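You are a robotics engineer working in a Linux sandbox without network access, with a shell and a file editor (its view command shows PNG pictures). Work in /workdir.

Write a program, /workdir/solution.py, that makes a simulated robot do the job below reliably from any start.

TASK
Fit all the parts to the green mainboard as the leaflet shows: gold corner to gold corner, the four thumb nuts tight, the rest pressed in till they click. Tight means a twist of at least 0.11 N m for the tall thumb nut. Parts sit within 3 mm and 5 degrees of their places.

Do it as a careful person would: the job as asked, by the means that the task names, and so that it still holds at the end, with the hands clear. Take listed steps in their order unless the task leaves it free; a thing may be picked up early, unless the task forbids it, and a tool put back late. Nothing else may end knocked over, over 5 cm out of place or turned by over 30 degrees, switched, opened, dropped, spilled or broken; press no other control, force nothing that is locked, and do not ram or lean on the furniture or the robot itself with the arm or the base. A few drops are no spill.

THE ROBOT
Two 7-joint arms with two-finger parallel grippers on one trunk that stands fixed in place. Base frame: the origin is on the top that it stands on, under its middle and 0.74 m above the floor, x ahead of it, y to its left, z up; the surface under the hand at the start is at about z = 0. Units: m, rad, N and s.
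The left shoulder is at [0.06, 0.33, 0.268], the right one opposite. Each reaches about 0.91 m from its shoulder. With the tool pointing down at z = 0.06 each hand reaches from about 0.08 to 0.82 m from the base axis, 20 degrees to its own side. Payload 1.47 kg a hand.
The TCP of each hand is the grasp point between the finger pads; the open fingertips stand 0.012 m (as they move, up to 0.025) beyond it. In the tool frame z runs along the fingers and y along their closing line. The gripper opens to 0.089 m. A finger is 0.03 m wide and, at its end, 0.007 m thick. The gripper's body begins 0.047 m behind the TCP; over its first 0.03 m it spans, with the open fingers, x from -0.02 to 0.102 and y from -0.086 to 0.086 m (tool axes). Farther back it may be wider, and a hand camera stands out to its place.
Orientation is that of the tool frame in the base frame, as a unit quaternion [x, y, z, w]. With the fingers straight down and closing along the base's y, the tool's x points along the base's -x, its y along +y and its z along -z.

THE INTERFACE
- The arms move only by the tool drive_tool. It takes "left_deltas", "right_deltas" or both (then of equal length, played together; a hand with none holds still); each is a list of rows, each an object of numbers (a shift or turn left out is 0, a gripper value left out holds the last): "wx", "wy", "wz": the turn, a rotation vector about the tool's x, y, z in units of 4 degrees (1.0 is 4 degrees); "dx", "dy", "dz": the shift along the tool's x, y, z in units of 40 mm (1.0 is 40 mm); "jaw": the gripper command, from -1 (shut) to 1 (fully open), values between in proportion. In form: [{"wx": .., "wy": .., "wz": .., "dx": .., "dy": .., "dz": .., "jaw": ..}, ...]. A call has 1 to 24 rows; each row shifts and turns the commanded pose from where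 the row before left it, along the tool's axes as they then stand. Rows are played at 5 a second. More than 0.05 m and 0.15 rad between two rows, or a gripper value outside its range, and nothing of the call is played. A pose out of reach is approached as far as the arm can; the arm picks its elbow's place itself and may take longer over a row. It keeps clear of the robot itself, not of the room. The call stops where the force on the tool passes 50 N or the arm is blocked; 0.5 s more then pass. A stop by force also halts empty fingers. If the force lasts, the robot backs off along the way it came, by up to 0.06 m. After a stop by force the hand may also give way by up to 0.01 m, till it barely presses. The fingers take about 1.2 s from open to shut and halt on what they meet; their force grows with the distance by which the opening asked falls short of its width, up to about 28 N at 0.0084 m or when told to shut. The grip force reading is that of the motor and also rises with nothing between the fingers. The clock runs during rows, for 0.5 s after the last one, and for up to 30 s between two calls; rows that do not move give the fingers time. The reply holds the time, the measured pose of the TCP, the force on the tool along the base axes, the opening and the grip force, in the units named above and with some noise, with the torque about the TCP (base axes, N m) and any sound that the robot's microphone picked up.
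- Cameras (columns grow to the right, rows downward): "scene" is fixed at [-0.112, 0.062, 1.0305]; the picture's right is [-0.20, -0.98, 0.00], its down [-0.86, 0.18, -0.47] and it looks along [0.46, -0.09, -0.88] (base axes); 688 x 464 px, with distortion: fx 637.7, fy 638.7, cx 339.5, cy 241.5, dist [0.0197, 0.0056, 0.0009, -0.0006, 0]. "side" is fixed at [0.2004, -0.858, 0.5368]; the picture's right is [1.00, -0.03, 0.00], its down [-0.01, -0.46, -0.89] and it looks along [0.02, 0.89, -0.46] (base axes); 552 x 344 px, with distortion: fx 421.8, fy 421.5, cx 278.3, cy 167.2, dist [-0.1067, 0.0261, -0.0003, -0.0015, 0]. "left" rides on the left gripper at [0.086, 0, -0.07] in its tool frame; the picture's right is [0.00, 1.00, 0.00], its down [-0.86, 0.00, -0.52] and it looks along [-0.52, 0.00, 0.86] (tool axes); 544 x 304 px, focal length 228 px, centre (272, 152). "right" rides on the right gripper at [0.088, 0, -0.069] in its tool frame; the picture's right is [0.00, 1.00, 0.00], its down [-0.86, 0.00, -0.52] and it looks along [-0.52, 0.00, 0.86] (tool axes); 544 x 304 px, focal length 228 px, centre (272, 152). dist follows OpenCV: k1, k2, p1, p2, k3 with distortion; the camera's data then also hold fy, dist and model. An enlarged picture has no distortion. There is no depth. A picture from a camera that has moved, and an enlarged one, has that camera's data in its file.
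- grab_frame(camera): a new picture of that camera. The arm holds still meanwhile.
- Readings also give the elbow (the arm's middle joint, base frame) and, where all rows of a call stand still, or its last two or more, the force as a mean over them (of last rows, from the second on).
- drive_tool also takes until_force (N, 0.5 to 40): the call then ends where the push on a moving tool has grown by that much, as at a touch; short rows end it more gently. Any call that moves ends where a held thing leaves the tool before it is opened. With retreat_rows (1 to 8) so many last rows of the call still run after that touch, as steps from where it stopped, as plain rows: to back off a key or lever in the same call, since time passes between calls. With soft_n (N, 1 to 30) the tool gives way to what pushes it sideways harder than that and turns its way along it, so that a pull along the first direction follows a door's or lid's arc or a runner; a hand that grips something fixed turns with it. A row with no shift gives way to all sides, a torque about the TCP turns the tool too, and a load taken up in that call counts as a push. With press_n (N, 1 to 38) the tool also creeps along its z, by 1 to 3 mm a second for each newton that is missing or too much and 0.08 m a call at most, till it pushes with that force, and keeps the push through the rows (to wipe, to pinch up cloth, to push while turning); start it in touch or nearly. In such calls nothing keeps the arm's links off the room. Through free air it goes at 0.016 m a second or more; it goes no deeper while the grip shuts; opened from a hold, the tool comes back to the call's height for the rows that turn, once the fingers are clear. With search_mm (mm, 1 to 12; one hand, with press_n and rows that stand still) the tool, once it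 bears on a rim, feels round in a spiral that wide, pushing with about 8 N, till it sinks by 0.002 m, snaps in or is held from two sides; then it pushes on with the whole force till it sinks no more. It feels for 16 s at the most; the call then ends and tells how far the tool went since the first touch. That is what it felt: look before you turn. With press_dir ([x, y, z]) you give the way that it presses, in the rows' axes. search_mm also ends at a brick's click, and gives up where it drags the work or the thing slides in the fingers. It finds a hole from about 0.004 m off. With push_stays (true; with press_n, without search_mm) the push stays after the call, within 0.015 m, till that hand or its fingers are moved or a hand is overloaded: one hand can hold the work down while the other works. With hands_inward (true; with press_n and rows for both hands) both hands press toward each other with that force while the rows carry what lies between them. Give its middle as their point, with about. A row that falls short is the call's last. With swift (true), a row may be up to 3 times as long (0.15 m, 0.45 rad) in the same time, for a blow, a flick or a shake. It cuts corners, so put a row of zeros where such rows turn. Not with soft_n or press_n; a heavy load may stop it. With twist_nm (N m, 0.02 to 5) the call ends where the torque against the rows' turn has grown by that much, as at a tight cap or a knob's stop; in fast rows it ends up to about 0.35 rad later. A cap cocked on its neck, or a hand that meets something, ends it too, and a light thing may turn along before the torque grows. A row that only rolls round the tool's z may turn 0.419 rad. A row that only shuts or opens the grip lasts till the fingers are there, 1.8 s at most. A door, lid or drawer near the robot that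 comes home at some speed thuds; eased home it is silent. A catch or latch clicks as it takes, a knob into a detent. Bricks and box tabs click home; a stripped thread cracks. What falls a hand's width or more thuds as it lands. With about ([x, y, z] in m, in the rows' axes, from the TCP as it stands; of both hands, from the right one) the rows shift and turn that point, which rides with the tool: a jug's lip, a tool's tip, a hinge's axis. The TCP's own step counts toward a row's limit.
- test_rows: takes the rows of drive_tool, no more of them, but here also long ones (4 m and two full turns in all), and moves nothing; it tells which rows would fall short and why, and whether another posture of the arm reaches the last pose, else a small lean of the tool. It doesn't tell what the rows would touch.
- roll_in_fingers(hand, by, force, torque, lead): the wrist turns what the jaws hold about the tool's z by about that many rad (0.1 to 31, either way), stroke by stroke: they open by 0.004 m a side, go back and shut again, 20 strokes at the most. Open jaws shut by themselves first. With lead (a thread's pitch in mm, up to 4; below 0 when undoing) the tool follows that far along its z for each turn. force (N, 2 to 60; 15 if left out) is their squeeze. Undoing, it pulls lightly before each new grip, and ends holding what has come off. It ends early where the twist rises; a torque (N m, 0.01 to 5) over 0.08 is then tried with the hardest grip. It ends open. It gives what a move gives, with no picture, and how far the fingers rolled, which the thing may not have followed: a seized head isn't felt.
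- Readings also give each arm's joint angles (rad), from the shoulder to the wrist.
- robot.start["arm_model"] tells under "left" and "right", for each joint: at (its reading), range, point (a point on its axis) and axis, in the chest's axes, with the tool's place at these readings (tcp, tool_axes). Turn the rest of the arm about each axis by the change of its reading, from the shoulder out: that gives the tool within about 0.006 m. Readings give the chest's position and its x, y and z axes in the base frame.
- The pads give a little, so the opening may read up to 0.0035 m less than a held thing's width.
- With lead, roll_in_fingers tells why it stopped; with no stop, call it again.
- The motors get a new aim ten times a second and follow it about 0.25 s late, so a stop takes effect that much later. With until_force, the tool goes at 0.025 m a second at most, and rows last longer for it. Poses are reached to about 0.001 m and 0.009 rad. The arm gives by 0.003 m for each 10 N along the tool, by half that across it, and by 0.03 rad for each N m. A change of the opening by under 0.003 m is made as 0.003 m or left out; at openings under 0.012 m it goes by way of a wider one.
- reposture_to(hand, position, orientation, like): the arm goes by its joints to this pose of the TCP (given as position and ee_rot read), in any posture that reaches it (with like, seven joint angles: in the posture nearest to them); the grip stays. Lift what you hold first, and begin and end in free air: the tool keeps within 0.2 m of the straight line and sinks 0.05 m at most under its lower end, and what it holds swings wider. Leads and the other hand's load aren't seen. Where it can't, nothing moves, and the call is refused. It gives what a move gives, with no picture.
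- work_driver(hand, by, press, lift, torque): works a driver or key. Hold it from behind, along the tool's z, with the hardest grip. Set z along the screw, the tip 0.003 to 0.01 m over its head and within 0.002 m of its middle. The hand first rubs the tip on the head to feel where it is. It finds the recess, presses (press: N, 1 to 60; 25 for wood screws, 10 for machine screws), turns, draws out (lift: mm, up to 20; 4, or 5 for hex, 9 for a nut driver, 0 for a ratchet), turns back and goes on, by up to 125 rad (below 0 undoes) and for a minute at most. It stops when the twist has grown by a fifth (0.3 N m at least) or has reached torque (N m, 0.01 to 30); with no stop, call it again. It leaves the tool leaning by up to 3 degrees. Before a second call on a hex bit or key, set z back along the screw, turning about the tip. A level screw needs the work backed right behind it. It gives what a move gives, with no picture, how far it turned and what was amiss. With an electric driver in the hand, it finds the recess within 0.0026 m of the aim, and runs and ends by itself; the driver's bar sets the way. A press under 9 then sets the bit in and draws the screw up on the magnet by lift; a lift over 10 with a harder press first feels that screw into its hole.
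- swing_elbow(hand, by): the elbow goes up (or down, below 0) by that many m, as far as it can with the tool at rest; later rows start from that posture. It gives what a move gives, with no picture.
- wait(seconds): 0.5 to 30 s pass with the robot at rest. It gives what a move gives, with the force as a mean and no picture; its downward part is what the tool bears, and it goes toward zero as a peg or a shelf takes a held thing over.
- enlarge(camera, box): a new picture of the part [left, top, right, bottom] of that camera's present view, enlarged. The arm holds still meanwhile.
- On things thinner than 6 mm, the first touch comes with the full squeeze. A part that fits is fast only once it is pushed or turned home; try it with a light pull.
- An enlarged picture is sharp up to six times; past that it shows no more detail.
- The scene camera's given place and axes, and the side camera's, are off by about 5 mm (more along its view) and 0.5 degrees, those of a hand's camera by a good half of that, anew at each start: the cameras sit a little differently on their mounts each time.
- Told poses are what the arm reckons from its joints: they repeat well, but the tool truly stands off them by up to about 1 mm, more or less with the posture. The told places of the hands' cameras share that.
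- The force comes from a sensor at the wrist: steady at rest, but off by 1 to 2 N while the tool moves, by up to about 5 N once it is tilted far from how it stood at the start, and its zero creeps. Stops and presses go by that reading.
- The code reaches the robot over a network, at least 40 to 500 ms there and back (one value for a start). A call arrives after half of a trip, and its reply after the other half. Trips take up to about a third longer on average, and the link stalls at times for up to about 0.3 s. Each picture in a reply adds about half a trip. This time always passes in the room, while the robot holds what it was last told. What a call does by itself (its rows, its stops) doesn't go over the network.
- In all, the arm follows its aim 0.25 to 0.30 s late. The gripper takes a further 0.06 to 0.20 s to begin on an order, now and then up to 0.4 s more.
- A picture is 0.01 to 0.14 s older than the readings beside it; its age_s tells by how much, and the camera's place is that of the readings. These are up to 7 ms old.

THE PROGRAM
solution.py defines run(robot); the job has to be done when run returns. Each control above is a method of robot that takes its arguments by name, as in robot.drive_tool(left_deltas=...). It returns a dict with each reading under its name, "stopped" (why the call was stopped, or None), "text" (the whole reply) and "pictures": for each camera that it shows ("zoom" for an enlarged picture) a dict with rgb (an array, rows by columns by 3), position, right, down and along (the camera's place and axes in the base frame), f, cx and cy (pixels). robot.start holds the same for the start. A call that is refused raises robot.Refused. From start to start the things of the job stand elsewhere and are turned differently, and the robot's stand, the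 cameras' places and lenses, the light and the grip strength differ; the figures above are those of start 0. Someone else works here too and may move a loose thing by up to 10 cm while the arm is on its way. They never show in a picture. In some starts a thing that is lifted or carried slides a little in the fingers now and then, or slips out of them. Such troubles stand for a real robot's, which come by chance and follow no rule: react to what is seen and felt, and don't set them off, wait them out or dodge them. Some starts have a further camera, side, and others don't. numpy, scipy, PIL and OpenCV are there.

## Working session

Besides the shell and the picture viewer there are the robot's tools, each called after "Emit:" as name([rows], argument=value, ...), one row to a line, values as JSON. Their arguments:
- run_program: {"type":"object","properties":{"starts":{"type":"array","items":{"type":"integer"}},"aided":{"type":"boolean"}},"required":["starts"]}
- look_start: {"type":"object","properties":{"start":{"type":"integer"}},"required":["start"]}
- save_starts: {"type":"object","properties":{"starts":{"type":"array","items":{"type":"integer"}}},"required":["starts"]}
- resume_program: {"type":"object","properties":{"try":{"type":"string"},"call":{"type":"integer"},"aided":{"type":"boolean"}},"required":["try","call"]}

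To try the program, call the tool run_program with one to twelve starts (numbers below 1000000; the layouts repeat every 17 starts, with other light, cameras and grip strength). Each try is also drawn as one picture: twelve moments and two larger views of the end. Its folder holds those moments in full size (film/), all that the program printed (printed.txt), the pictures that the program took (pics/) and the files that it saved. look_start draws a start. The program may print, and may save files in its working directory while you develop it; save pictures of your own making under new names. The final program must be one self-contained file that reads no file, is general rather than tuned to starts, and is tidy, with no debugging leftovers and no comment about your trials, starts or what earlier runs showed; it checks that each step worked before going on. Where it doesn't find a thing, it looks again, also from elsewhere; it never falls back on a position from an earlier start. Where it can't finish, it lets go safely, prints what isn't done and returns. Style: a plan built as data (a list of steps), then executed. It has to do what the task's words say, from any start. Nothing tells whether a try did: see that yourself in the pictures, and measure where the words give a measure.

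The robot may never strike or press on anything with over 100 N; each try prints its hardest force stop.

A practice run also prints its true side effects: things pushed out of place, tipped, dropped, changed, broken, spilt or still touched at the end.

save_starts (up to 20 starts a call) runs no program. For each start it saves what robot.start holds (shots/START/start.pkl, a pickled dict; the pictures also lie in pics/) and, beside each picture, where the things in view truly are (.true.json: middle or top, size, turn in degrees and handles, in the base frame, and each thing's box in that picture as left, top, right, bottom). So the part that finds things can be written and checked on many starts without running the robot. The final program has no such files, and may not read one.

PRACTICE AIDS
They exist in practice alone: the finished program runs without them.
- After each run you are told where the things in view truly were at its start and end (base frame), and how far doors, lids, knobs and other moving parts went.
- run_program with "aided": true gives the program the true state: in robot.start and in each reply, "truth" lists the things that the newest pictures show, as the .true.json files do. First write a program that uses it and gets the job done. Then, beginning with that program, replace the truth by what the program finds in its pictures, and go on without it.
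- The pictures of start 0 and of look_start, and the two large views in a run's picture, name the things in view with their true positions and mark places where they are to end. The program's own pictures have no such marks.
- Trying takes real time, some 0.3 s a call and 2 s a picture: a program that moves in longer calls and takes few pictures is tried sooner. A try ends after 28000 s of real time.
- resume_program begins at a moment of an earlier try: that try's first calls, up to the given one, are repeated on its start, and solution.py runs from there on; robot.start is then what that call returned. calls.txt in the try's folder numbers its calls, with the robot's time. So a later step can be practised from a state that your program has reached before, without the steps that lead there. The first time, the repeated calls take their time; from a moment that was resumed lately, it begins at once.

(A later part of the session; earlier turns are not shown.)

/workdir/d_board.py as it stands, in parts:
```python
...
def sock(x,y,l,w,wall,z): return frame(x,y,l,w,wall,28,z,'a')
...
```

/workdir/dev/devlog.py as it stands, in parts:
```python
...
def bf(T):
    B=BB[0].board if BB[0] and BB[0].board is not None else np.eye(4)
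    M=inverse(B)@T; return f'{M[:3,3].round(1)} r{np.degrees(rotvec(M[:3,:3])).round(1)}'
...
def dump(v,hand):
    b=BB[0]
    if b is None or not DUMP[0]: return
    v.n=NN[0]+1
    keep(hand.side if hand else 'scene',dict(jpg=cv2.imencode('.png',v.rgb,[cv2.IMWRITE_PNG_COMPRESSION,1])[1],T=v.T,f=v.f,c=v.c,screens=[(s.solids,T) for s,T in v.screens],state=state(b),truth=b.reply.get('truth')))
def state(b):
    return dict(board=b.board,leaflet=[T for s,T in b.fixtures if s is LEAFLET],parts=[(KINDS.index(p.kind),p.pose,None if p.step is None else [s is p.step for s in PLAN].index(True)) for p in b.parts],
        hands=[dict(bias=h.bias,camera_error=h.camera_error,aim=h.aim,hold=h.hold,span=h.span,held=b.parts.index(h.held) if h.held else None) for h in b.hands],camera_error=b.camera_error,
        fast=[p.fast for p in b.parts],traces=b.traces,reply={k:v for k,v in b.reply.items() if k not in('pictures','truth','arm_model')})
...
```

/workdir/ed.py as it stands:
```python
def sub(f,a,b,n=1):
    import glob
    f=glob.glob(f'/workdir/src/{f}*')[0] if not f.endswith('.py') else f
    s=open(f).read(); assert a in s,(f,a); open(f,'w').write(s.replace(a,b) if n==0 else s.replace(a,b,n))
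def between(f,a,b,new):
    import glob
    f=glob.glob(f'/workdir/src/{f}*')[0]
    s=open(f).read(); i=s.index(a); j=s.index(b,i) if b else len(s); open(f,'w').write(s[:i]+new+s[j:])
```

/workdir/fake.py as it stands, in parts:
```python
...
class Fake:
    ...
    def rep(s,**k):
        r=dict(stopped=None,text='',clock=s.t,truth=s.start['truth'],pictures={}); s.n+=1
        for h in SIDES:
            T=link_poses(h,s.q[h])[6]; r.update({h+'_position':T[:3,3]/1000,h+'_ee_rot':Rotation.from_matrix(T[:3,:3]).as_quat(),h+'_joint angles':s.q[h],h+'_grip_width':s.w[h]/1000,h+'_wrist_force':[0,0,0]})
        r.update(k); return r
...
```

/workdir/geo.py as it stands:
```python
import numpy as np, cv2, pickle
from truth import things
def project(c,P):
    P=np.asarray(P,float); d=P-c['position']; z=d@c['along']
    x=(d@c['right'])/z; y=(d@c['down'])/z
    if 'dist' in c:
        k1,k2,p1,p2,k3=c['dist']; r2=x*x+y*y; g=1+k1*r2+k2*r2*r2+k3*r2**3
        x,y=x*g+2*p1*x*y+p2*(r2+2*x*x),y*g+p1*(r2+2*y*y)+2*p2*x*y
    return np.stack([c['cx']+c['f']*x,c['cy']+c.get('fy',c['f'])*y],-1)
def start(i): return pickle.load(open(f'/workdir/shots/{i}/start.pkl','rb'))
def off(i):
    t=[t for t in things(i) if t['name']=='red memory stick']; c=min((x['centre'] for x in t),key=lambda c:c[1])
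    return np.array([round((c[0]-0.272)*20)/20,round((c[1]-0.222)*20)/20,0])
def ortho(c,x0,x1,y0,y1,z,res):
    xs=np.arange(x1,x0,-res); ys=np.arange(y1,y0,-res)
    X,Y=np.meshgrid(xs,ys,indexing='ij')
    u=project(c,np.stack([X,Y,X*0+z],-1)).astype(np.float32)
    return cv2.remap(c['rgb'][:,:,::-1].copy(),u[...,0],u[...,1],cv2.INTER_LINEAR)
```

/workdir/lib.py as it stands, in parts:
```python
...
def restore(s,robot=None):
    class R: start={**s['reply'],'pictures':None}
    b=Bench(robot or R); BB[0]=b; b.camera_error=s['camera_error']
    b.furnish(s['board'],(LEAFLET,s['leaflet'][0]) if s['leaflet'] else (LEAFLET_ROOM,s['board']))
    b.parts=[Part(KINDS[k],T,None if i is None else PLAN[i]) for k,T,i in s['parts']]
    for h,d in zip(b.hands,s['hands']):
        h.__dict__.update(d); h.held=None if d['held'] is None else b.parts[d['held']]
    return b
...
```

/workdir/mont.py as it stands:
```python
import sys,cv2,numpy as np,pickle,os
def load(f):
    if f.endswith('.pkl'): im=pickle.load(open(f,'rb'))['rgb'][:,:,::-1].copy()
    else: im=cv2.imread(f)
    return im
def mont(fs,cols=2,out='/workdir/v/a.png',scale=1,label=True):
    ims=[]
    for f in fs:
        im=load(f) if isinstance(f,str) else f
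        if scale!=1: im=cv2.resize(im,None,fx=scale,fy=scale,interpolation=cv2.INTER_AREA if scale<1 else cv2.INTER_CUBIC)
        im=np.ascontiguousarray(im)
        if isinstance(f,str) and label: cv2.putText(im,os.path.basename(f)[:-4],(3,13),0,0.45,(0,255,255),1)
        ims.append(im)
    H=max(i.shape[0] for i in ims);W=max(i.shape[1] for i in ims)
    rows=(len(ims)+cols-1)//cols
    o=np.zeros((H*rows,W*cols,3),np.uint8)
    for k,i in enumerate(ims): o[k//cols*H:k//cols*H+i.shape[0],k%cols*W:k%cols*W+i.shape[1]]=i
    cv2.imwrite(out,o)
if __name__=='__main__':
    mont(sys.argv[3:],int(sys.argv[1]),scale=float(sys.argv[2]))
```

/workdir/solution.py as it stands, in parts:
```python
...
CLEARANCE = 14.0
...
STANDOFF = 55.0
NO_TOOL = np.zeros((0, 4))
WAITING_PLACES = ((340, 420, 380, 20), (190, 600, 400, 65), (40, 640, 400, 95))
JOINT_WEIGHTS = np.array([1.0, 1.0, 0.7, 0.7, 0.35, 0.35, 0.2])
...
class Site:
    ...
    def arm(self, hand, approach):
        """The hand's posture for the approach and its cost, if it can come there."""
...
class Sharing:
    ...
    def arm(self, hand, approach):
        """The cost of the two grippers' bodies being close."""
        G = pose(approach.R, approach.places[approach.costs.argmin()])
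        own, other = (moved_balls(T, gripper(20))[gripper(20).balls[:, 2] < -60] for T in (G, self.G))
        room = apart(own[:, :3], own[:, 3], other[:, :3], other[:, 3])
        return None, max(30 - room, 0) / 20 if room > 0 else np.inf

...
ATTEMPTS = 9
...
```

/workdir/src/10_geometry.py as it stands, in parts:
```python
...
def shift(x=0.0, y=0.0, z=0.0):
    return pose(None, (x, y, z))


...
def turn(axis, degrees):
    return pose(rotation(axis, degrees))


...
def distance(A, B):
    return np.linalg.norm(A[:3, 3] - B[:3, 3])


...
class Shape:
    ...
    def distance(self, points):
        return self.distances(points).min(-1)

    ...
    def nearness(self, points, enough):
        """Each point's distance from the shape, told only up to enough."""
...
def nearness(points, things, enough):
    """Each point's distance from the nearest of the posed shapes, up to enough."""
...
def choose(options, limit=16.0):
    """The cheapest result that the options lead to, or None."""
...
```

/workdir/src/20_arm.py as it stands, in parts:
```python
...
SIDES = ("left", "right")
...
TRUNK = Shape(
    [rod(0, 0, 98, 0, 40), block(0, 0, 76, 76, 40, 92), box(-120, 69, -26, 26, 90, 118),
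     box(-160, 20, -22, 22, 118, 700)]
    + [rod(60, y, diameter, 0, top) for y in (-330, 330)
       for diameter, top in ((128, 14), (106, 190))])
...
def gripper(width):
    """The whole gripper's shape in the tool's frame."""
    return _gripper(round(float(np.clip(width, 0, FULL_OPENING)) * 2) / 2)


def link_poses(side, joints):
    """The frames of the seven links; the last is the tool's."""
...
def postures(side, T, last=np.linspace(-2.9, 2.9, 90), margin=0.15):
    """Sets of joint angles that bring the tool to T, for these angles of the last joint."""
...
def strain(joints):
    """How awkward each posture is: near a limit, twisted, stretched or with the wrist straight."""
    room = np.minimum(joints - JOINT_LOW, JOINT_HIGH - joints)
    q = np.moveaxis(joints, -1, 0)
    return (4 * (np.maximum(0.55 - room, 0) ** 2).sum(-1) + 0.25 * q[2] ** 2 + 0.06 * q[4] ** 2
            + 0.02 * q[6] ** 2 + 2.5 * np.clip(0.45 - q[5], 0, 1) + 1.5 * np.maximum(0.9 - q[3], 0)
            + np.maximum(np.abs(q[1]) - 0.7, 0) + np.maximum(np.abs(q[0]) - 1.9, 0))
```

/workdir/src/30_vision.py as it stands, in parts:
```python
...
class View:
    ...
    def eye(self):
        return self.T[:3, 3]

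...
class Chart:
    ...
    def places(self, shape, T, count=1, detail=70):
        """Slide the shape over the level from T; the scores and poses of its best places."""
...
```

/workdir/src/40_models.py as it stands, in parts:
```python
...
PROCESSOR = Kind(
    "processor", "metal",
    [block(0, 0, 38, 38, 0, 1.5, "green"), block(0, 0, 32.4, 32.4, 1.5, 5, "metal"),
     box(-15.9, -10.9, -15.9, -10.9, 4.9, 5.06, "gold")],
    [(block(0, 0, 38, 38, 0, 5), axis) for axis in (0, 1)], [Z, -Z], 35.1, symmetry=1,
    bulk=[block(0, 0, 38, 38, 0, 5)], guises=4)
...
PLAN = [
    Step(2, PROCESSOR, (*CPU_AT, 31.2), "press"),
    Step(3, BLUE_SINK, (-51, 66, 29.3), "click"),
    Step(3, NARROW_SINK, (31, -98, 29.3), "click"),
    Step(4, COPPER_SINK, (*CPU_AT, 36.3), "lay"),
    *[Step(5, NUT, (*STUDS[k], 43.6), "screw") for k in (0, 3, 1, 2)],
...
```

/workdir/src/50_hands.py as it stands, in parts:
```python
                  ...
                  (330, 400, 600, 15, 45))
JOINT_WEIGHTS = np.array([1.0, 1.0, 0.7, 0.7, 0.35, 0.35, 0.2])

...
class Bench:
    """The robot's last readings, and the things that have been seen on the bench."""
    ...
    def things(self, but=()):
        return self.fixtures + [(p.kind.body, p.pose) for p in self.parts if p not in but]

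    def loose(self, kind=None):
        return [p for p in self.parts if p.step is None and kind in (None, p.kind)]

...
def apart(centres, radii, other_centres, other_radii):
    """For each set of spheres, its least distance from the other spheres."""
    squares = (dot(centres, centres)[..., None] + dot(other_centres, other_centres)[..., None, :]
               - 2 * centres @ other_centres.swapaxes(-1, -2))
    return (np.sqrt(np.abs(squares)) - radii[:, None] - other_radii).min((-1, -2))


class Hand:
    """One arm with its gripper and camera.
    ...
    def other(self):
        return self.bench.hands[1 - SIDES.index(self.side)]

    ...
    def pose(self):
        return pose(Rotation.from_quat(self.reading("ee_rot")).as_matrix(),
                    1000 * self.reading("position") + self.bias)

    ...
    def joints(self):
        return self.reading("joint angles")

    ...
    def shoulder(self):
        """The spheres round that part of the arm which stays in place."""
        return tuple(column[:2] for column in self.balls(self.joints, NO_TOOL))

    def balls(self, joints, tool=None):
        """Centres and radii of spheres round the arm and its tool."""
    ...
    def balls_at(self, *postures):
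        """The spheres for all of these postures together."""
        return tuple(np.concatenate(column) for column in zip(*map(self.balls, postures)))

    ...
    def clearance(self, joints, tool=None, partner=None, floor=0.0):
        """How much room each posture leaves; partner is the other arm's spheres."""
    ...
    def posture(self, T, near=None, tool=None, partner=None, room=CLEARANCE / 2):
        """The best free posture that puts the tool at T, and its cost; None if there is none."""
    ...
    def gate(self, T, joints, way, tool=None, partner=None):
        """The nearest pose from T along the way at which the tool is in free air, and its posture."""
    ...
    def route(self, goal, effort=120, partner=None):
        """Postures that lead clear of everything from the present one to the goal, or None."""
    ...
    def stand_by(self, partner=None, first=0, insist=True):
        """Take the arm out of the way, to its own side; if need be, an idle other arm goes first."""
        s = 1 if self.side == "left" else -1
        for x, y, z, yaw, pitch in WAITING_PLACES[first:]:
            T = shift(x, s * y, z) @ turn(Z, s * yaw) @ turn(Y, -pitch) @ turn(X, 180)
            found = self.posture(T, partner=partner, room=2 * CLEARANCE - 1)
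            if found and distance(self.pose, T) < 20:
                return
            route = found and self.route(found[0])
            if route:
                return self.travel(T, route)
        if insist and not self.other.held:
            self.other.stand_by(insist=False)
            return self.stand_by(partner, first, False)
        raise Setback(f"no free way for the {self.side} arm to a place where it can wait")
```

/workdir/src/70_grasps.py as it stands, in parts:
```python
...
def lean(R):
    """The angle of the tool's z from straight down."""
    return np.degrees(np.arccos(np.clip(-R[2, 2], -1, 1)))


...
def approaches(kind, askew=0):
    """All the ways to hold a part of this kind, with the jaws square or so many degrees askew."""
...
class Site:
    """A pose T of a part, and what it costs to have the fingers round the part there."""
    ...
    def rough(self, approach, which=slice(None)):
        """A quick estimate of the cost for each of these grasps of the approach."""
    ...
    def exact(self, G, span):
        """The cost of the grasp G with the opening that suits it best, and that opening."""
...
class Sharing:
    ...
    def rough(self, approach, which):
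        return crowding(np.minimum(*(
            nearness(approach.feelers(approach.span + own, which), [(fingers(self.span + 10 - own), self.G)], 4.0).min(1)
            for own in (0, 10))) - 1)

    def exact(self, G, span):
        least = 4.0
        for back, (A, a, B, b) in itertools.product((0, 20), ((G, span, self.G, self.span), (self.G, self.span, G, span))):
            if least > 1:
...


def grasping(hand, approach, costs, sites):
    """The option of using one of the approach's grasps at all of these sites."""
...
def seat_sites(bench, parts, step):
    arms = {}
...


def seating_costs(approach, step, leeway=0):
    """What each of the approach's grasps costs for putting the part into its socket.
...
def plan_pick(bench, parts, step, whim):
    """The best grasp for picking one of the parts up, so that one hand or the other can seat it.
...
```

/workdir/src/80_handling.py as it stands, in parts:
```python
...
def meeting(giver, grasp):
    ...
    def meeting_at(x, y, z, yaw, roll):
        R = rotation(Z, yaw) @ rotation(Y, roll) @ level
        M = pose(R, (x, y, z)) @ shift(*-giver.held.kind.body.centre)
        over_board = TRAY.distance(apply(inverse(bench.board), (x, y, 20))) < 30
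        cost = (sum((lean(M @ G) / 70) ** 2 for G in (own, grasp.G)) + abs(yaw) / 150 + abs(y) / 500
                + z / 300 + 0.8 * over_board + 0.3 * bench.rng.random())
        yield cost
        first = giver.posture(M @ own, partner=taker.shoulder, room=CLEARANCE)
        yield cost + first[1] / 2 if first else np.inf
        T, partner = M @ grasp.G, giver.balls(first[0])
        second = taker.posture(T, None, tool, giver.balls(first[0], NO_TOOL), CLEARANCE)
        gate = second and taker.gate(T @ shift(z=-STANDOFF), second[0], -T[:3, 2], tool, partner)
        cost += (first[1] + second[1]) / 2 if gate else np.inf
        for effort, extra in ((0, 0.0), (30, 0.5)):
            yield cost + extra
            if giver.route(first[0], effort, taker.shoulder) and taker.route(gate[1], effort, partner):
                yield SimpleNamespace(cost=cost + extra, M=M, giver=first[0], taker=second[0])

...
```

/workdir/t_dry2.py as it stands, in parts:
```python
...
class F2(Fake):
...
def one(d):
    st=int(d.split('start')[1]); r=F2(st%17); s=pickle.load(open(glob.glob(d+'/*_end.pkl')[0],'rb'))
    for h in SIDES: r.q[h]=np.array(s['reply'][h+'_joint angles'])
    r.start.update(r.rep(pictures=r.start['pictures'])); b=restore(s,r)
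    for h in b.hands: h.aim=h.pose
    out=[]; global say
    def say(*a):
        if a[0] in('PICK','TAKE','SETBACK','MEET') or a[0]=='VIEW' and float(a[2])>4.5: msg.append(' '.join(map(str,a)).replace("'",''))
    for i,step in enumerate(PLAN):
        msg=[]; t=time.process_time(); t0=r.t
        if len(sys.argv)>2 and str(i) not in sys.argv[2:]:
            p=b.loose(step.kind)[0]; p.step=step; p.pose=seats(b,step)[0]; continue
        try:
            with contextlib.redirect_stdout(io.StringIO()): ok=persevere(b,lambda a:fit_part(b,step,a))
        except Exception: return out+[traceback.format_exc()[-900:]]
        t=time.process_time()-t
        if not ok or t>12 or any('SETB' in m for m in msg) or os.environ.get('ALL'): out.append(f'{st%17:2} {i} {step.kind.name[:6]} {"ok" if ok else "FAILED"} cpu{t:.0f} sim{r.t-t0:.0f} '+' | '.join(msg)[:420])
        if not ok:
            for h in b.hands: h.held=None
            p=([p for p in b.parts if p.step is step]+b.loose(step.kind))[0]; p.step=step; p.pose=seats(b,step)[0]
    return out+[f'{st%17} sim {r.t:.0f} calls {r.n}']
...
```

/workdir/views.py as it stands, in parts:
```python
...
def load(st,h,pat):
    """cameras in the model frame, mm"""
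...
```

```bash
cd /workdir && cat > /tmp/d.py <<'EOF'
src=open('t_dry2.py').read().split("if __name__")[0]; exec(src)
_enter=Hand.enter
def enter(self,T,joints,way):
    try: return _enter(self,T,joints,way)
    except Setback as e:
        o=self.other
        g=self.gate(T,joints,way,partner=o.shoulder)
        P=lambda *a:print(*a,file=sys.stderr)
        P('FAIL',e,self.side,bf(T),'joints',joints.round(2),'now',self.joints.round(2),'gate',g and g[1].round(2),'other',o.joints.round(2))
        if g:
            c,r=self.balls(g[1]); 
            for sh,TT in self.bench.things([self.held]):
                d=nearness(c[3:],[(sh,TT)],r[3:]+40)-r[3:]
                if d.min()<20: P('   near',sh.extent,d.min().round(1),'ball',d.argmin()+3)
            P('   clearance',self.clearance(np.array([self.joints,g[1]])))
            s=1 if o.side=='left' else -1
            for x,y,z,yaw,pitch in WAITING_PLACES:
                TT=shift(x,s*y,z)@turn(Z,s*yaw)@turn(Y,-pitch)@turn(X,180); part=self.balls_at(joints,g[1]); f=o.posture(TT,partner=part,room=-100)
                P('   wait',f and (f[0].round(2),o.clearance(f[0][None],partner=part).round(1), o.route(f[0]) is not None))
        raise
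Hand.enter=enter; ATTEMPTS=2
for d,st in (('runs/014_start46',['0']),('runs/014_start37',['0','4','5','6','7']),('runs/014_start45',['4','5','6','7'])):
    sys.argv=['','']+st; print('\n'.join(one(d))[:300])
EOF
python /tmp/d.py
```

```text
12 0 proces FAILED cpu2 sim16 PICK left c5.3 [Site, Site] tilt 13/15 38.0 [50.0, 47.0] [ 0.  -7.6  4.5] | SETBACK no room for the left hand to come near 0 | PICK left c5.6 [Site, Site] tilt 13/15 38.0 [50.0, 47.0] [ 0.  -7.6  4.5] | SETBACK no room for the left hand to come near 0
12 sim 16 calls 12
 3 0 proces ok cpu3 sim79 PICK left c5.3 [Site, Site] tilt 13/15 38.0 [45.0, 47.0] [ 0.  -7.6  4.5] | SETBACK no room for the left hand to come near 0 | PICK left c5.6 [Site, Site] tilt 15/15 38.0 [50.0, 47.0] [7.6 0.  4.5] | VIEW right 4.7 2
 3 5 thumb  ok cpu14 sim293 PICK right c8.2 [Site, Sharin
11 7 thumb  FAILED cpu7 sim59 PICK left c10.8 [Site] tilt 24/75 20.0 [32.0] [ 0.  0. 28.] | SETBACK no free way for the right arm to a place where it can wait 0 | PICK left c11.1 [Site] tilt 21/75 22.47371568612474 [34.47371568612474] [-1.88  0.75 33.63] | SETBACK the thumb nut had to be moved to a FAIL no room for the left hand to come near left [-292.3  -70.7  103.3] r[120.2 119.9 -12.1] joints [-1.92 -0.7   1.5   2.78 -2.3  -0.87  1.92] now [-0.95 -0.96 -0.02  2.81  0.17  1.54  0.62] gate None other [-0.9  -0.58 -0.14  2.07 -0.08  1.64  0.11]
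FAIL no room for the left hand to come near left [-292.3  -70.7  103.3] r[120.2 119.9 -12.1] joints [-1.92 -0.7   1.5   2.78 -2.3  -0.87  1.92] now [-1.01 -0.94  0.04  2.8   0.2   1.55  0.55] gate None other [-0.9  -0.58 -0.14  2.07 -0.08  1.64  0.11]
FAIL no room for the left hand to come near left [-289.4  -69.6  104.2] r[120.6 119.8 -13.6] joints [-1.9  -0.68  1.51  2.77 -2.35 -0.86  1.99] now [-1.06 -0.6  -0.04  2.88  0.31  1.46  0.42] gate None other [-0.62 -0.61 -0.32  2.05 -0.18  1.67  0.23]
FAIL no free way for the right arm to a place where it can wait left [ 191.7 -128.3   67.3] r[  69.8 -108.6   -7.2] joints [ 1.21  0.91  0.14  1.4   0.07  1.71 -2.25] now [-0.03 -0.62 -0.18  2.14 -0.11  1.61  0.16] gate [ 1.22  0.98  0.14  1.14  0.07  1.9  -2.22] other [ 0.87 -0.58  0.13  2.89  0.59  0.97  1.08]
   clearance [ 28.   -70.74]
   wait (array([-0.03, -0.61, -0.18,  2.14, -0.11,  1.61,  0.16]), array([7.]), True)
   wait (array([ 0.36, -1.03, -0.69,  1.99, -0.63,  1.97,  0.81]), array([24.7]), True)
   wait (array([ 0.13, -1.2 , -0.68,  1.93, -0.78,  2.15,  1.01]), array([23.9]), True)
   wait (array([ 0.19, -0.96, -0.1 ,  1.98, -0.34,  1.37,  0.29]), array([24.7]), True)
FAIL no free way for the right arm to a place where it can wait left [367.9 -43.   82.2] r[ 104.7 -128.3  -31.5] joints [ 1.25  1.01  0.09  1.08 -0.33  1.41 -1.92] now [-0.18 -0.6  -0.09  2.14 -0.05  1.6   0.1 ] gate [ 1.28  1.09  0.07  0.78 -0.31  1.63 -1.97] other [ 0.78 -0.33 -0.08  2.68 -0.36  1.11 -0.62]
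   clearance [ 28.  -76.1]
   wait (array([-0.03, -0.61, -0.18,  2.14, -0.1 ,  1.61,  0.16]), array([-8.4]), True)
   wait (array([ 0.36, -1.03, -0.68,  1.99, -0.63,  1.98,  0.81]), array([26.1]), True)
   wait (array([-0.04, -1.07, -0.71,  1.96, -0.69,  2.03,  0.88]), array([19.]), True)
   wait (array([ 0.08, -0.95, -0.08,  1.98, -0.26,  1.35,  0.23]), array([26.1]), True)
```

```bash
cd /workdir && cat > /tmp/d.py <<'EOF'
src=open('t_dry2.py').read().split("if __name__")[0]; exec(src)
d='runs/014_start46'
st=int(d.split('start')[1]); r=F2(st%17); s=pickle.load(open(glob.glob(d+'/*_end.pkl')[0],'rb'))
for h in SIDES: r.q[h]=np.array(s['reply'][h+'_joint angles'])
r.start.update(r.rep(pictures=r.start['pictures'])); b=restore(s,r)
p=b.loose(PROCESSOR)[0]; print(p.pose[:3,3],bf(p.pose))
site=Site(b,[p],p.pose,(6,3.5,2),{}); sock=seat_sites(b,[p],PLAN[0])[0]
for a in approaches(PROCESSOR):
    if lean(a.R)<35:
        T=p.pose@pose(a.R,a.places[a.costs.argmin()]); o=f'z{T[:3,2].round(2)} x{T[:3,0].round(1)} own {a.costs.min():.1f}'
        for h in b.hands:
            f=h.posture(T,tool=NO_TOOL,partner=h.other.shoulder); q=postures(h.side,T)
            o+=f' | {h.side[0]} n{len(q)} '+(f'{f[1]:.1f}' if f else '-')+f' arm {site.arm(h,a)[1]:.1f} sock {sock.arm(h,a)[1]:.1f}'
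            if len(q): o+=f' maxclear {h.clearance(q,NO_TOOL,h.other.shoulder).max():.0f}'
        print(o, f'rough {site.rough(a).min():.1f} exact {site.exact(pose(a.R,a.places[(a.costs+site.rough(a)).argmin()]),a.span)[0]:.1f}')
EOF
python /tmp/d.py
```

```text
[189.33 349.71  21.94] [-290.6  -80.3   21.9] r[ 2.3 -1.2  0. ]
z[-0.46 -0.02 -0.89] x[ 0.9 -0.  -0.5] own 1.4 | l n134 0.4 arm 0.2 sock 0.0 maxclear 28 | r n0 - arm inf sock 0.1 rough 0.0 exact inf
z[-0.46 -0.02 -0.89] x[-0.9  0.   0.5] own 1.4 | l n124 1.0 arm 0.5 sock 0.1 maxclear 28 | r n0 - arm inf sock 0.1 rough 0.0 exact 0.4
z[-0.22 -0.02 -0.98] x[ 1.  -0.  -0.2] own 1.4 | l n76 3.8 arm 1.9 sock 0.0 maxclear 28 | r n31 1.1 arm 0.5 sock 0.1 maxclear 28 rough 0.0 exact 0.4
z[-0.22 -0.02 -0.98] x[-1.   0.   0.2] own 1.4 | l n76 3.7 arm 1.8 sock 0.1 maxclear 28 | r n31 1.1 arm 0.6 sock 0.1 maxclear 28 rough 0.0 exact 0.4
z[ 0.04 -0.02 -1.  ] x[ 1. -0.  0.] own 1.4 | l n34 - arm inf sock 0.1 maxclear 1 | r n31 - arm inf sock 0.1 maxclear -2 rough 0.0 exact 0.4
z[ 0.04 -0.02 -1.  ] x[-1.  0. -0.] own 1.4 | l n36 - arm inf sock 0.1 maxclear 1 | r n31 - arm inf sock 0.1 maxclear -1 rough 0.0 exact inf
z[ 0.3  -0.02 -0.95] x[1.  0.  0.3] own 1.4 | l n0 - arm inf sock 0.1 | r n33 - arm inf sock 0.2 maxclear -75 rough 0.0 exact inf
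z[ 0.3  -0.02 -0.95] x[-1.  -0.  -0.3] own 1.4 | l n0 - arm inf sock 0.1 | r n32 - arm inf sock 0.1 maxclear -75 rough 0.0 exact inf
z[ 0.53 -0.02 -0.85] x[0.8 0.  0.5] own 1.4 | l n0 - arm inf sock inf | r n34 - arm inf sock inf maxclear -81 rough 0.0 exact inf
z[ 0.53 -0.02 -0.85] x[-0.8 -0.  -0.5] own 1.4 | l n0 - arm inf sock inf | r n30 - arm inf sock inf maxclear -81 rough 0.0 exact inf
z[ 0.04  0.48 -0.88] x[-0.   0.9  0.5] own 1.6 | l n74 3.2 arm 1.6 sock 0.3 maxclear 28 | r n99 0.8 arm 0.4 sock 0.5 maxclear 28 rough 0.0 exact 1.0
z[ 0.04  0.48 -0.88] x[ 0.  -0.9 -0.5] own 1.6 | l n66 4.3 arm 2.2 sock 0.0 maxclear 28 | r n99 1.1 arm 0.6 sock 0.5 maxclear 28 rough 0.0 exact 1.0
z[ 0.04  0.24 -0.97] x[-0.   1.   0.2] own 1.5 | l n41 4.1 arm inf sock 0.3 maxclear 10 | r n39 1.8 arm inf sock 0.4 maxclear 10 rough 0.0 exact 2.5
z[ 0.04  0.24 -0.97] x[ 0.  -1.  -0.2] own 1.5 | l n37 4.3 arm inf sock 0.0 maxclear 10 | r n31 1.9 arm inf sock 0.5 maxclear 10 rough 0.0 exact 2.5
z[ 0.04 -0.02 -1.  ] x[ 0.  1. -0.] own 1.5 | l n36 - arm inf sock 0.2 maxclear 1 | r n31 - arm inf sock 0.1 maxclear -1 rough 0.0 exact 2.1
z[ 0.04 -0.02 -1.  ] x[-0. -1.  0.] own 1.5 | l n36 - arm inf sock 0.0 maxclear 1 | r n15 - arm inf sock 0.3 maxclear -40 rough 0.0 exact 2.1
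z[ 0.04 -0.28 -0.96] x[ 0.   1.  -0.3] own 1.5 | l n60 3.7 arm 1.9 sock 0.4 maxclear 28 | r n0 - arm inf sock 0.1 rough 0.0 exact 0.0
z[ 0.04 -0.28 -0.96] x[-0.  -1.   0.3] own 1.5 | l n73 3.6 arm 1.8 sock 0.4 maxclear 28 | r n0 - arm inf sock 0.3 rough 0.0 exact 0.0
z[ 0.03 -0.52 -0.85] x[ 0.   0.9 -0.5] own 1.6 | l n58 2.5 arm 1.3 sock 0.4 maxclear 28 | r n0 - arm inf sock 0.1 rough 0.0 exact inf
z[ 0.03 -0.52 -0.85] x[-0.  -0.9  0.5] own 1.6 | l n71 3.0 arm 1.5 sock 0.4 maxclear 28 | r n0 - arm inf sock 0.4 rough 0.0 exact 0.0
```

```bash
cd /workdir && cat >> /tmp/d.py <<'EOF'
print()
for a in approaches(PROCESSOR):
    if 5<lean(a.R)<16:
        for h in b.hands:
            g=choose([grasping(h,a,seating_costs(a,PLAN[0]),[site,sock])])
            if g: print(h.side,a.R[:,2].round(2),round(g.cost,1),site.exact(g.G,38),sock.exact(g.G,38),g.joints[0].round(1))
g=plan_pick(b,[p],PLAN[0],0); print(g.hand.side,g.cost)
h=b.hands[0]; hov=p.pose@g.G@shift(z=-STANDOFF)
for reach in range(0,101,20):
    P=shift(*reach*-hov[:3,2])@hov; q=postures(h.side,P); 
    c=strain(q)+6*(((q-g.joints[0])*JOINT_WEIGHTS)**2).sum(1)
    print(reach,len(q),c.min() if len(q) else None, len(q) and h.clearance(q[c.argmin()][None],gripper(50).balls,h.other.shoulder))
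EOF
python /tmp/d.py | tail -16
```

```text
z[ 0.04 -0.28 -0.96] x[ 0.   1.  -0.3] own 1.5 | l n60 3.7 arm 1.9 sock 0.4 maxclear 28 | r n0 - arm inf sock 0.1 rough 0.0 exact 0.0
z[ 0.04 -0.28 -0.96] x[-0.  -1.   0.3] own 1.5 | l n73 3.6 arm 1.8 sock 0.4 maxclear 28 | r n0 - arm inf sock 0.3 rough 0.0 exact 0.0
z[ 0.03 -0.52 -0.85] x[ 0.   0.9 -0.5] own 1.6 | l n58 2.5 arm 1.3 sock 0.4 maxclear 28 | r n0 - arm inf sock 0.1 rough 0.0 exact inf
z[ 0.03 -0.52 -0.85] x[-0.  -0.9  0.5] own 1.6 | l n71 3.0 arm 1.5 sock 0.4 maxclear 28 | r n0 - arm inf sock 0.4 rough 0.0 exact 0.0

left [ 0.   -0.26 -0.97] 5.2 (0.39523913742634426, 50.0) (0.16302319153066833, 47.0) [ 1.7 -0.7 -1.5  2.8  2.3 -0.9 -2.2]
right [ 0.   -0.26 -0.97] 3.9 (0.39523913742634426, 50.0) (0.16302319153066833, 47.0) [1.2 1.2 0.1 0.8 0.1 1.3 1.3]
left [ 0.26  0.   -0.97] 5.6 (0.4, 45.0) (0.16302319153066833, 47.0) [ 0.9 -0.7 -1.3  2.9  2.5 -0.6 -1.3]
left [ 0.26  0.   -0.97] 5.5 (0.4, 45.0) (0.16302319153066833, 47.0) [-1.2 -0.   0.3  2.8 -2.7 -0.6  0.3]
right 3.933303285825384
0 85 38.199769000838444 [-40.86]
20 104 37.76846569597006 [-42.92]
40 129 37.32326953497234 [-40.33]
60 131 36.867119792652275 [-38.71]
80 127 36.33071465868368 [-45.02]
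100 127 35.79024763493176 [-42.75]
```

```bash
cd /workdir && cat > /tmp/e.py <<'EOF'
from ed import *
sub('50','''        """The spheres round that part of the arm which stays in place."""
        return tuple(column[:2] for column in self.balls(self.joints, NO_TOOL))''','''        """The spheres round that part of the arm which is in the way even as it waits."""
        return tuple(column[:3] for column in self.balls(WAITING_POSTURE[self.side], NO_TOOL))''')
sub('50','''JOINT_WEIGHTS =''','''WAITING_POSTURE = {"left": (-0.2, -0.6, -0.1, 2.1, 0, 1.6, 0), "right": (-0.5, -0.6, 0.1, 2.1, 0, 1.6, 0)}
JOINT_WEIGHTS =''')
sub('50','room=2 * CLEARANCE - 1)','room=CLEARANCE)')
sub('50','''            if found and distance(self.pose, T) < 20:
                return''','''            if found and np.abs(self.joints - found[0]).max() < 0.15:
                return''')
EOF
python /tmp/e.py; cat > /tmp/w.py <<'EOF'
exec(open('fake.py').read())
r=Fake(0); b=Bench(r); BB[0]=b
for h in b.hands:
    s=1 if h.side=='left' else -1
    print(h.side,h.shoulder)
    b.fixtures=[(TRUNK,np.eye(4))]
    for x,y,z,yaw,pitch in WAITING_PLACES:
        T=shift(x,s*y,z)@turn(Z,s*yaw)@turn(Y,-pitch)@turn(X,180); f=h.posture(T,partner=h.other.shoulder,room=14)
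        print(f[0].round(2),h.balls(f[0],NO_TOOL)[0][:6].round().tolist())
EOF
python /tmp/w.py
```

```text
left (array([[ 60.  , 330.  , 268.  ],
       [ 73.51, 263.36, 268.  ],
       [ 27.65, 262.22, 334.03]]), array([68., 60., 62.]))
[-0.18 -0.6  -0.09  2.14 -0.05  1.6   0.1 ] [[60.0, 330.0, 268.0], [72.0, 263.0, 268.0], [26.0, 263.0, 334.0], [-23.0, 315.0, 390.0], [-59.0, 309.0, 453.0], [-56.0, 289.0, 540.0]]
[-0.77 -0.58 -0.23  2.06 -0.12  1.66  0.16] [[60.0, 330.0, 268.0], [107.0, 281.0, 268.0], [70.0, 256.0, 335.0], [1.0, 273.0, 391.0], [-25.0, 249.0, 455.0], [-13.0, 241.0, 544.0]]
[-1.14 -0.57 -0.33  2.03 -0.18  1.66  0.23] [[60.0, 330.0, 268.0], [122.0, 301.0, 268.0], [96.0, 266.0, 335.0], [26.0, 257.0, 393.0], [10.0, 226.0, 457.0], [20.0, 228.0, 546.0]]
[-0.12 -0.95 -0.03  1.99 -0.11  1.32  0.1 ] [[60.0, 330.0, 268.0], [68.0, 262.0, 268.0], [3.0, 263.0, 315.0], [-59.0, 316.0, 354.0], [-115.0, 309.0, 401.0], [-142.0, 282.0, 482.0]]
right (array([[  60.  , -330.  ,  268.  ],
       [  92.6 , -270.32,  268.  ],
       [  49.12, -255.69,  334.03]]), array([68., 60., 62.]))
[-0.47 -0.6   0.1   2.14  0.06  1.6  -0.03] [[60.0, -330.0, 268.0], [91.0, -269.0, 268.0], [47.0, -256.0, 334.0], [-15.0, -292.0, 390.0], [-48.0, -275.0, 453.0], [-38.0, -246.0, 537.0]]
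[-1.23 -0.57  0.07  2.06  0.04  1.65 -0.03] [[60.0, -330.0, 268.0], [124.0, -307.0, 268.0], [102.0, -270.0, 336.0], [33.0, -255.0, 393.0], [22.0, -222.0, 457.0], [49.0, -213.0, 543.0]]
[-1.61 -0.53 -0.02  2.03 -0.01  1.63  0.03] [[60.0, -330.0, 268.0], [128.0, -333.0, 268.0], [122.0, -292.0, 337.0], [63.0, -256.0, 396.0], [64.0, -223.0, 461.0], [88.0, -229.0, 548.0]]
[-0.42 -0.95  0.04  1.99  0.12  1.32 -0.1 ] [[60.0, -330.0, 268.0], [88.0, -268.0, 268.0], [25.0, -249.0, 315.0], [-50.0, -281.0, 354.0], [-101.0, -258.0, 401.0], [-119.0, -221.0, 481.0]]
```

```bash
cd /workdir && time python t_dry2.py 'runs/014*' | cut -c1-330
```

```text
 3 5 thumb  ok cpu13 sim298 PICK right c6.1 [Site, Sharing] tilt 51/150 11.0 [23.0, 21.0] [ 6.38 -1.71 22.4 ] | TAKE c0.8 tilt 0 20.0 [-3.86  1.04 29.4 ] | MEET 4.1 [190.8  89.8 144.6] r[-10.7 -74.4  13.4]
 3 6 thumb  ok cpu21 sim287 PICK left c8.0 [Site, Sharing] tilt 35/90 42.0 [54.0, 52.0] [13. -9. 21.] | TAKE c1.2 tilt 15 20.0 [-5.8  -1.55 26.6 ] | MEET 2.9 [157.4  85.9 214.2] r[ 35.2  35.2 117.4]
 3 7 thumb  ok cpu12 sim292 PICK left c9.0 [Site, Sharing] tilt 46/135 11.0 [18.0, 21.0] [ 3.85 -6.67 25.2 ] | TAKE c0.9 tilt 0 20.0 [-5.    8.66 29.4 ] | MEET 3.8 [151.1 -12.4 222.3] r[ -79.7   25.8 -112. ]
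 3 14 beeper ok cpu17 sim128 PICK left c21.2 [Site] tilt 18/90 18.769036974007278 [30.769036974007278] [ 2.9  -2.43 30.64] | SETBACK the beeper had to be moved to a place with more room 0 | PICK left c6.6 [Site, Sharing] tilt 11/90 16.0 [28.0, 26.0] [ 0.  -3.2 -2. ] | TAKE c1.6 tilt 15 16.0 [-11.2   0.   17.5] | MEET 2.8 [163.1 
3 sim 1937 calls 724
 6 5 thumb  ok cpu18 sim280 PICK left c5.9 [Site, Site] tilt 47/45 20.0 [27.0, 29.0] [ 5.2 -3.  29.4]
 6 6 thumb  ok cpu25 sim274 PICK left c8.5 [Site, Sharing] tilt 21/90 42.0 [54.0, 52.0] [10.  9. 21.] | TAKE c1.3 tilt 15 20.0 [-7.73  2.07 25.2 ] | MEET 2.9 [157.1 -13.9 213.8] r[ -52.     2.6 -137.8]
 6 14 beeper ok cpu17 sim117 PICK left c9.3 [Site] tilt 14/75 16.0 [28.0] [-3.2  0.  13. ] | SETBACK the beeper has been put down, to be taken anew 0 | PICK left c6.5 [Site, Sharing] tilt 8/90 16.0 [28.0, 26.0] [-3.2  0.  -2. ] | TAKE c1.8 tilt 0 16.0 [ 0.   0.  17.5] | MEET 2.6 [162.4  87.4 222.5] r[ 66.2  21.  159.8]
6 sim 1893 calls 692
 8 6 thumb  ok cpu12 sim283 PICK left c6.1 [Site, Sharing] tilt 21/60 11.0 [23.0, 21.0] [ 2.86 -1.65  2.8 ] | TAKE c0.9 tilt 15 20.0 [ 1.73 -1.   29.4 ] | MEET 1.8 [222.   37.2 130.8] r[ -32.3   -2.5 -148.7]
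 8 12 securi ok cpu12 sim75 PICK right c11.7 [Site] tilt 24/50 26.844979491735845 [33.84497949173584] [ 0.98  3.   16.81] | SETBACK the security module had to be moved to a place with more room 0 | PICK right c4.6 [Site, Site] tilt 41/15 18.7 [30.7, 27.7] [ 0.  -1.  21.4]
8 sim 1789 calls 628
10 sim 1737 calls 603
11 7 thumb  ok cpu12 sim338 PICK left c11.4 [Site] tilt 21/75 22.47371568612474 [34.47371568612474] [-1.88  0.75 33.63] | SETBACK the thumb nut had to be moved to a place with more room 0 | PICK left c4.8 [Site, Sharing] tilt 8/75 11.0 [23.0, 21.0] [-2.2  0.   2.8] | TAKE c0.8 tilt 0 20.0 [ 0.  -2.  29.4] | MEET 2.4 [207.7  36.7
11 sim 1950 calls 709
12 6 thumb  ok cpu14 sim264 PICK right c4.5 [Site, Site] tilt 38/45 20.0 [32.0, 29.0] [ 5.8   1.55 26.6 ] | SETBACK no room for the right hand to come near 0 | SETBACK no room for the right hand to come near 0
12 7 thumb  ok cpu16 sim295 PICK left c9.5 [Site, Sharing] tilt 50/150 11.0 [18.0, 21.0] [10.63 -2.85 11.2 ] | TAKE c0.7 tilt 0 20.0 [ 0. -2. 28.] | MEET 4.4 [-181.5   87.8  145.3] r[106.   22.1 135.7]
12 sim 1836 calls 657
13 12 securi ok cpu11 sim97 PICK right c10.1 [Site] tilt 2/90 18.7 [25.7] [ 0.  -2.  28.6] | SETBACK the security module has been put down, to be taken anew 0 | PICK right c5.2 [Site, Sharing] tilt 2/90 18.7 [30.7, 28.7] [ 0.  -4.   2.2] | TAKE c0.8 tilt 0 9.6 [-1.87  0.   21.4 ] | MEET 2.1 [229.6  40.2 219. ] r[ 35.1 -35.2 -85.
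13 sim 1894 calls 699
16 7 thumb  ok cpu27 sim320 PICK left c6.6 [Site, Sharing] tilt 24/60 11.0 [23.0, 21.0] [3.19 0.85 2.8 ] | SETBACK no room for the left hand to come near 0 | PICK right c6.2 [Site, Site] tilt 38/45 20.0 [32.0, 29.0] [ 6.  -0.  26.6] | SETBACK no room for the right hand to come near 0 | PICK right c6.0 [Site, Site] tilt 38/45 20.
16 12 securi ok cpu5 sim99 PICK right c17.2 [Site] tilt 0/90 23.28124071334839 [27.28124071334839] [-4.49  0.   40.13] | SETBACK the security module had to be moved to a place with more room 0 | PICK left c5.2 [Site, Sharing] tilt 0/90 18.7 [30.7, 28.7] [ 0.  -4.  -0.2] | TAKE c0.7 tilt 0 9.6 [-1.87  0.   21.4 ] | MEET 2.1 [219.
16 14 beeper ok cpu12 sim111 PICK right c9.2 [Site] tilt 6/90 16.0 [28.0] [-4.64  1.24 17.5 ] | SETBACK the beeper has been put down, to be taken anew 0 | PICK right c6.2 [Site, Sharing] tilt 9/90 16.0 [28.0, 26.0] [-3.2  0.  -2. ] | TAKE c1.7 tilt 0 16.0 [ 0.   0.  17.5] | MEET 2.3 [-202.1  -63.   142.5] r[-14.2 -44.7   5.9]
16 sim 1908 calls 702
real	4m50.181s
user	8m59.266s
sys	0m3.619s
```

```bash
cd /workdir && cat > /tmp/d.py <<'EOF'
src=open('t_dry2.py').read().split("if __name__")[0]; exec(src)
_enter=Hand.enter
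def enter(self,T,joints,way):
    try: return _enter(self,T,joints,way)
    except Setback as e:
        o=self.other
        g=self.gate(T,joints,way,partner=o.shoulder)
        P=lambda *a:print(*a,file=sys.stderr)
        P('FAIL',e,self.side,'held',self.held is not None,bf(T),'joints',joints.round(2),'now',self.joints.round(2),'gate',g and g[1].round(2),'other',o.joints.round(2))
        def why(q):
            c,r=self.balls(q); 
            for sh,TT in self.bench.things([self.held]):
                d=nearness(c[3:],[(sh,TT)],r[3:]+40)-r[3:]
                if d.min()<14: P('      near',sh.extent,d.min().round(1),'ball',d.argmin()+3)
            P('      clearance',self.clearance(q[None]),self.clearance(q[None],partner=o.shoulder),'other',apart(c[None],r,*o.balls(o.joints)))
        P('   start'); why(self.joints)
        if g: P('   gate'); why(g[1])
        else:
            for reach in (0,40,100):
                q=postures(self.side,shift(*reach*way)@T); c=strain(q)+6*(((q-joints)*JOINT_WEIGHTS)**2).sum(1)
                P('   reach',reach,len(q),c.min() if len(q) else None)
                if len(q): why(q[c.argmin()])
        raise
Hand.enter=enter
def f(a):
    sys.argv=['','']+[str(i) for i in range(a[1]+1)]; return '\n'.join(one(a[0]))[-600:]
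from multiprocessing import Pool
for x in Pool(2).map(f,[('runs/014_start46',6),('runs/014_start50',7)]): print(x)
EOF
python /tmp/d.py 2>&1 | cut -c1-260
```

```text
FAIL no room for the right hand to come near right held True [ -9.1  11.9 112.6] r[115.4 -88.5  47.8] joints [ 0.57  0.68  0.35  1.63  0.23  1.51 -2.57] now [ 1.71 -0.41  0.26  2.98 -0.43  1.08 -0.38] gate [ 0.56  0.61  0.36  1.6   0.25  1.6  -2.55] other [-0.
   start
      clearance [28.] [28.] other [256.21]
   gate
      clearance [20.78] [20.78] other [196.13]
FAIL no room for the left hand to come near left held False [ 234.3 -166.2   82. ] r[-157.9  -72.2  -36.3] joints [ 0.65  0.67  0.8   2.09 -1.42  0.55  1.79] now [-0.18 -0.6  -0.09  2.14 -0.05  1.6   0.1 ] gate None other [ 1.5  -0.93  0.01  2.86 -0.19  1.46 -
   start
      clearance [28.] [28.] other [263.11]
   reach 0 91 0.5287328601619596
      clearance [-80.7] [-5.36] other [-80.7]
   reach 40 92 1.1521407172149396
      clearance [-75.21] [-12.06] other [-75.21]
   reach 100 72 3.2382952438614416
      near [284. 788. 700.] 1.0 ball 12
      clearance [-85.71] [-8.32] other [-85.71]
FAIL no room for the right hand to come near right held True [ -9.1  11.9 112.6] r[115.4 -88.5  47.8] joints [ 0.57  0.68  0.35  1.63  0.23  1.51 -2.57] now [ 1.71 -0.41  0.26  2.98 -0.43  1.08 -0.38] gate [ 0.56  0.61  0.36  1.6   0.25  1.6  -2.55] other [-0.
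   start
      clearance [28.] [28.] other [256.21]
   gate
      clearance [20.78] [20.78] other [196.13]
FAIL no room for the right hand to come near right held False [ 218.8 -208.4   77.2] r[-141.9  -56.2  -44. ] joints [ 0.99  0.71  0.99  2.82  2.08 -1.05  0.81] now [ 0.1  -0.9  -0.05  2.85  0.15  1.45  0.62] gate [ 0.87  0.58  1.23  2.74  2.33 -1.15  0.62] oth
   start
      clearance [28.] [28.] other [401.64]
   gate
      near [284. 788. 700.] 8.2 ball 12
      clearance [8.17] [8.17] other [247.15]
FAIL no room for the right hand to come near right held False [ 218.8 -208.4   77.2] r[-53.6 135.4  28.3] joints [ 0.97  0.73  1.01  2.82  2.07 -1.07 -2.31] now [ 1.42 -0.86  0.01  2.83 -0.17  1.44 -0.55] gate [ 0.81  0.67  1.3   2.76  2.28 -1.22 -2.44] other 
   start
      clearance [28.] [28.] other [250.38]
   gate
      near [284. 788. 700.] 13.6 ball 12
      clearance [13.62] [13.62] other [244.37]
FAIL no room for the left hand to come near left held False [ 234.3 -166.2   82. ] r[-157.9  -72.2  -36.3] joints [ 0.65  0.67  0.8   2.09 -1.42  0.55  1.79] now [-0.32 -0.6   0.01  2.14  0.    1.6   0.03] gate None other [ 1.51 -0.93  0.    2.86 -0.19  1.47 -
   start
      clearance [28.] [28.] other [267.12]
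   reach 0 91 0.5287328601619596
      clearance [-82.01] [-5.36] other [-82.01]
   reach 40 92 1.1521407172149396
      clearance [-74.29] [-12.06] other [-74.29]
   reach 100 72 3.2382952438614416
      near [284. 788. 700.] 1.0 ball 12
      clearance [-84.44] [-8.32] other [-84.44]
FAIL no room for the left hand to come near left held False [ 207.  -197.2   77.3] r[-147.   -68.8  -54.8] joints [ 0.96  0.59  0.49  2.06 -1.8   0.51  2.25] now [-0.32 -0.6   0.01  2.14  0.    1.6   0.03] gate None other [ 1.47 -0.92  0.02  2.86 -0.17  1.46 -
   start
      clearance [28.] [28.] other [263.6]
   reach 0 149 3.284666985832942
      near [284. 788. 700.] 4.2 ball 14
      clearance [-47.32] [4.18] other [-47.32]
   reach 40 121 6.386788465395737
      near [284. 788. 700.] -16.2 ball 14
      clearance [-42.03] [-16.17] other [-42.03]
   reach 100 94 4.430508052700925
      near [284. 788. 700.] -45.3 ball 14
      clearance [-55.99] [-45.31] other [-55.99]
12 6 thumb  ok cpu13 sim264 PICK right c4.5 [Site, Site] tilt 38/45 20.0 [32.0, 29.0] [ 5.8   1.55 26.6 ] | SETBACK no room for the right hand to come near 0 | SETBACK no room for the right hand to come near 0
12 sim 986 calls 254
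16 7 thumb  ok cpu24 sim320 PICK left c6.6 [Site, Sharing] tilt 24/60 11.0 [23.0, 21.0] [3.19 0.85 2.8 ] | SETBACK no room for the left hand to come near 0 | PICK right c6.2 [Site, Site] tilt 38/45 20.0 [32.0, 29.0] [ 6.  -0.  26.6] | SETBACK no room for the r
16 sim 1350 calls 350
```

```bash
cd /workdir && cat > /tmp/d.py <<'EOF'
src=open('t_dry2.py').read().split("if __name__")[0]; exec(src)
_route=Hand.route
def route(self,goal,effort=120,partner=None):
    r=_route(self,goal,effort,partner)
    if r is None and effort>=120:
        pickle.dump((state(self.bench),self.side,goal,self.trail),open(f'v/route_{os.getpid()}_{int(time.time()*10)}.pk','wb'))
    return r
Hand.route=route
def f(a):
    sys.argv=['','']+[str(i) for i in range(a[1]+1)]; return '\n'.join(one(a[0]))[-100:]
from multiprocessing import Pool
for x in Pool(2).map(f,[('runs/014_start46',6),('runs/014_start50',7)]): print(x)
EOF
python /tmp/d.py 2>&1 | cut -c1-260; ls v/route_* | wc -l
cat > t_route.py <<'EOF'
exec(open('lib.py').read())
seen=[]
for f in sorted(glob.glob('v/route_*.pk')):
    s,side,goal,trail=pickle.load(open(f,'rb')); b=restore(s); h=b.hands[SIDES.index(side)]; h.trail=trail
    key=tuple(np.r_[h.joints,goal].round(1))
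    if key in seen: continue
    seen.append(key); t=time.process_time(); R=[h.route(goal) for _ in range(5)]
    print(side,h.joints.round(2),goal.round(2),[r and len(r) for r in R],f'{(time.process_time()-t)/5:.1f}s')
    if len(sys.argv)>1:
        w=np.linspace(h.joints,goal,16); print('  direct',h.clearance(w).round(), link_poses(side,w)[::3,6,:3,3].round().tolist())
EOF
python t_route.py v
```

```text
e right hand to come near 0 | SETBACK no room for the right hand to come near 0
12 sim 986 calls 254
K no room for the right hand to come near 0 | PICK left c7.3 [Site, Sharing] t
16 sim 1350 calls 350
20
right [ 1.71 -0.41  0.26  2.98 -0.43  1.08 -0.38] [ 0.56  0.61  0.36  1.6   0.25  1.6  -2.55] [None, 2, None, None, 3] 1.3s
  direct [ 28.   1. -30. -60. -60. -44. -43. -30.  -8.  20.  26.  21.   5.  -0.   8.  21.] [[97.0, -164.0, 75.0], [90.0, -118.0, 94.0], [100.0, -64.0, 106.0], [133.0, -8.0, 114.0], [193.0, 41.0, 121.0], [281.0, 68.0, 130.0]]
right [ 0.1  -0.9  -0.05  2.85  0.15  1.45  0.62] [ 0.87  0.58  1.23  2.74  2.33 -1.15  0.62] [None, None, None, None, None] 0.8s
  direct [ 28.  28.  28.  28.  28.  15.  -5. -13. -24. -21. -25. -23. -20. -18.  -7.   8.] [[220.0, -279.0, 183.0], [289.0, -147.0, 154.0], [299.0, -52.0, 108.0], [257.0, -34.0, 53.0], [181.0, -100.0, 25.0], [112.0, -209.0, 77.0]]
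right [ 1.42 -0.86  0.01  2.83 -0.17  1.44 -0.55] [ 0.81  0.67  1.3   2.76  2.28 -1.22 -2.44] [None, None, None, None, None] 1.7s
  direct [ 28.   1. -31. -29. -31. -39. -42. -35. -37. -38. -31. -24. -29. -21.   8.  14.] [[124.0, -171.0, 183.0], [44.0, -54.0, 134.0], [25.0, 28.0, 90.0], [66.0, 29.0, 41.0], [109.0, -71.0, 18.0], [112.0, -209.0, 77.0]]
right [ 1.46 -0.88 -0.01  2.84 -0.19  1.45 -0.55] [ 0.81  0.67  1.3   2.76  2.28 -1.22 -2.44] [None, 4, None, None, None] 1.5s
  direct [ 28.  -0. -36. -32. -30. -37. -44. -38. -37. -38. -31. -24. -29. -21.   8.  14.] [[122.0, -172.0, 183.0], [40.0, -56.0, 135.0], [21.0, 27.0, 91.0], [63.0, 29.0, 42.0], [109.0, -70.0, 18.0], [112.0, -209.0, 77.0]]
```

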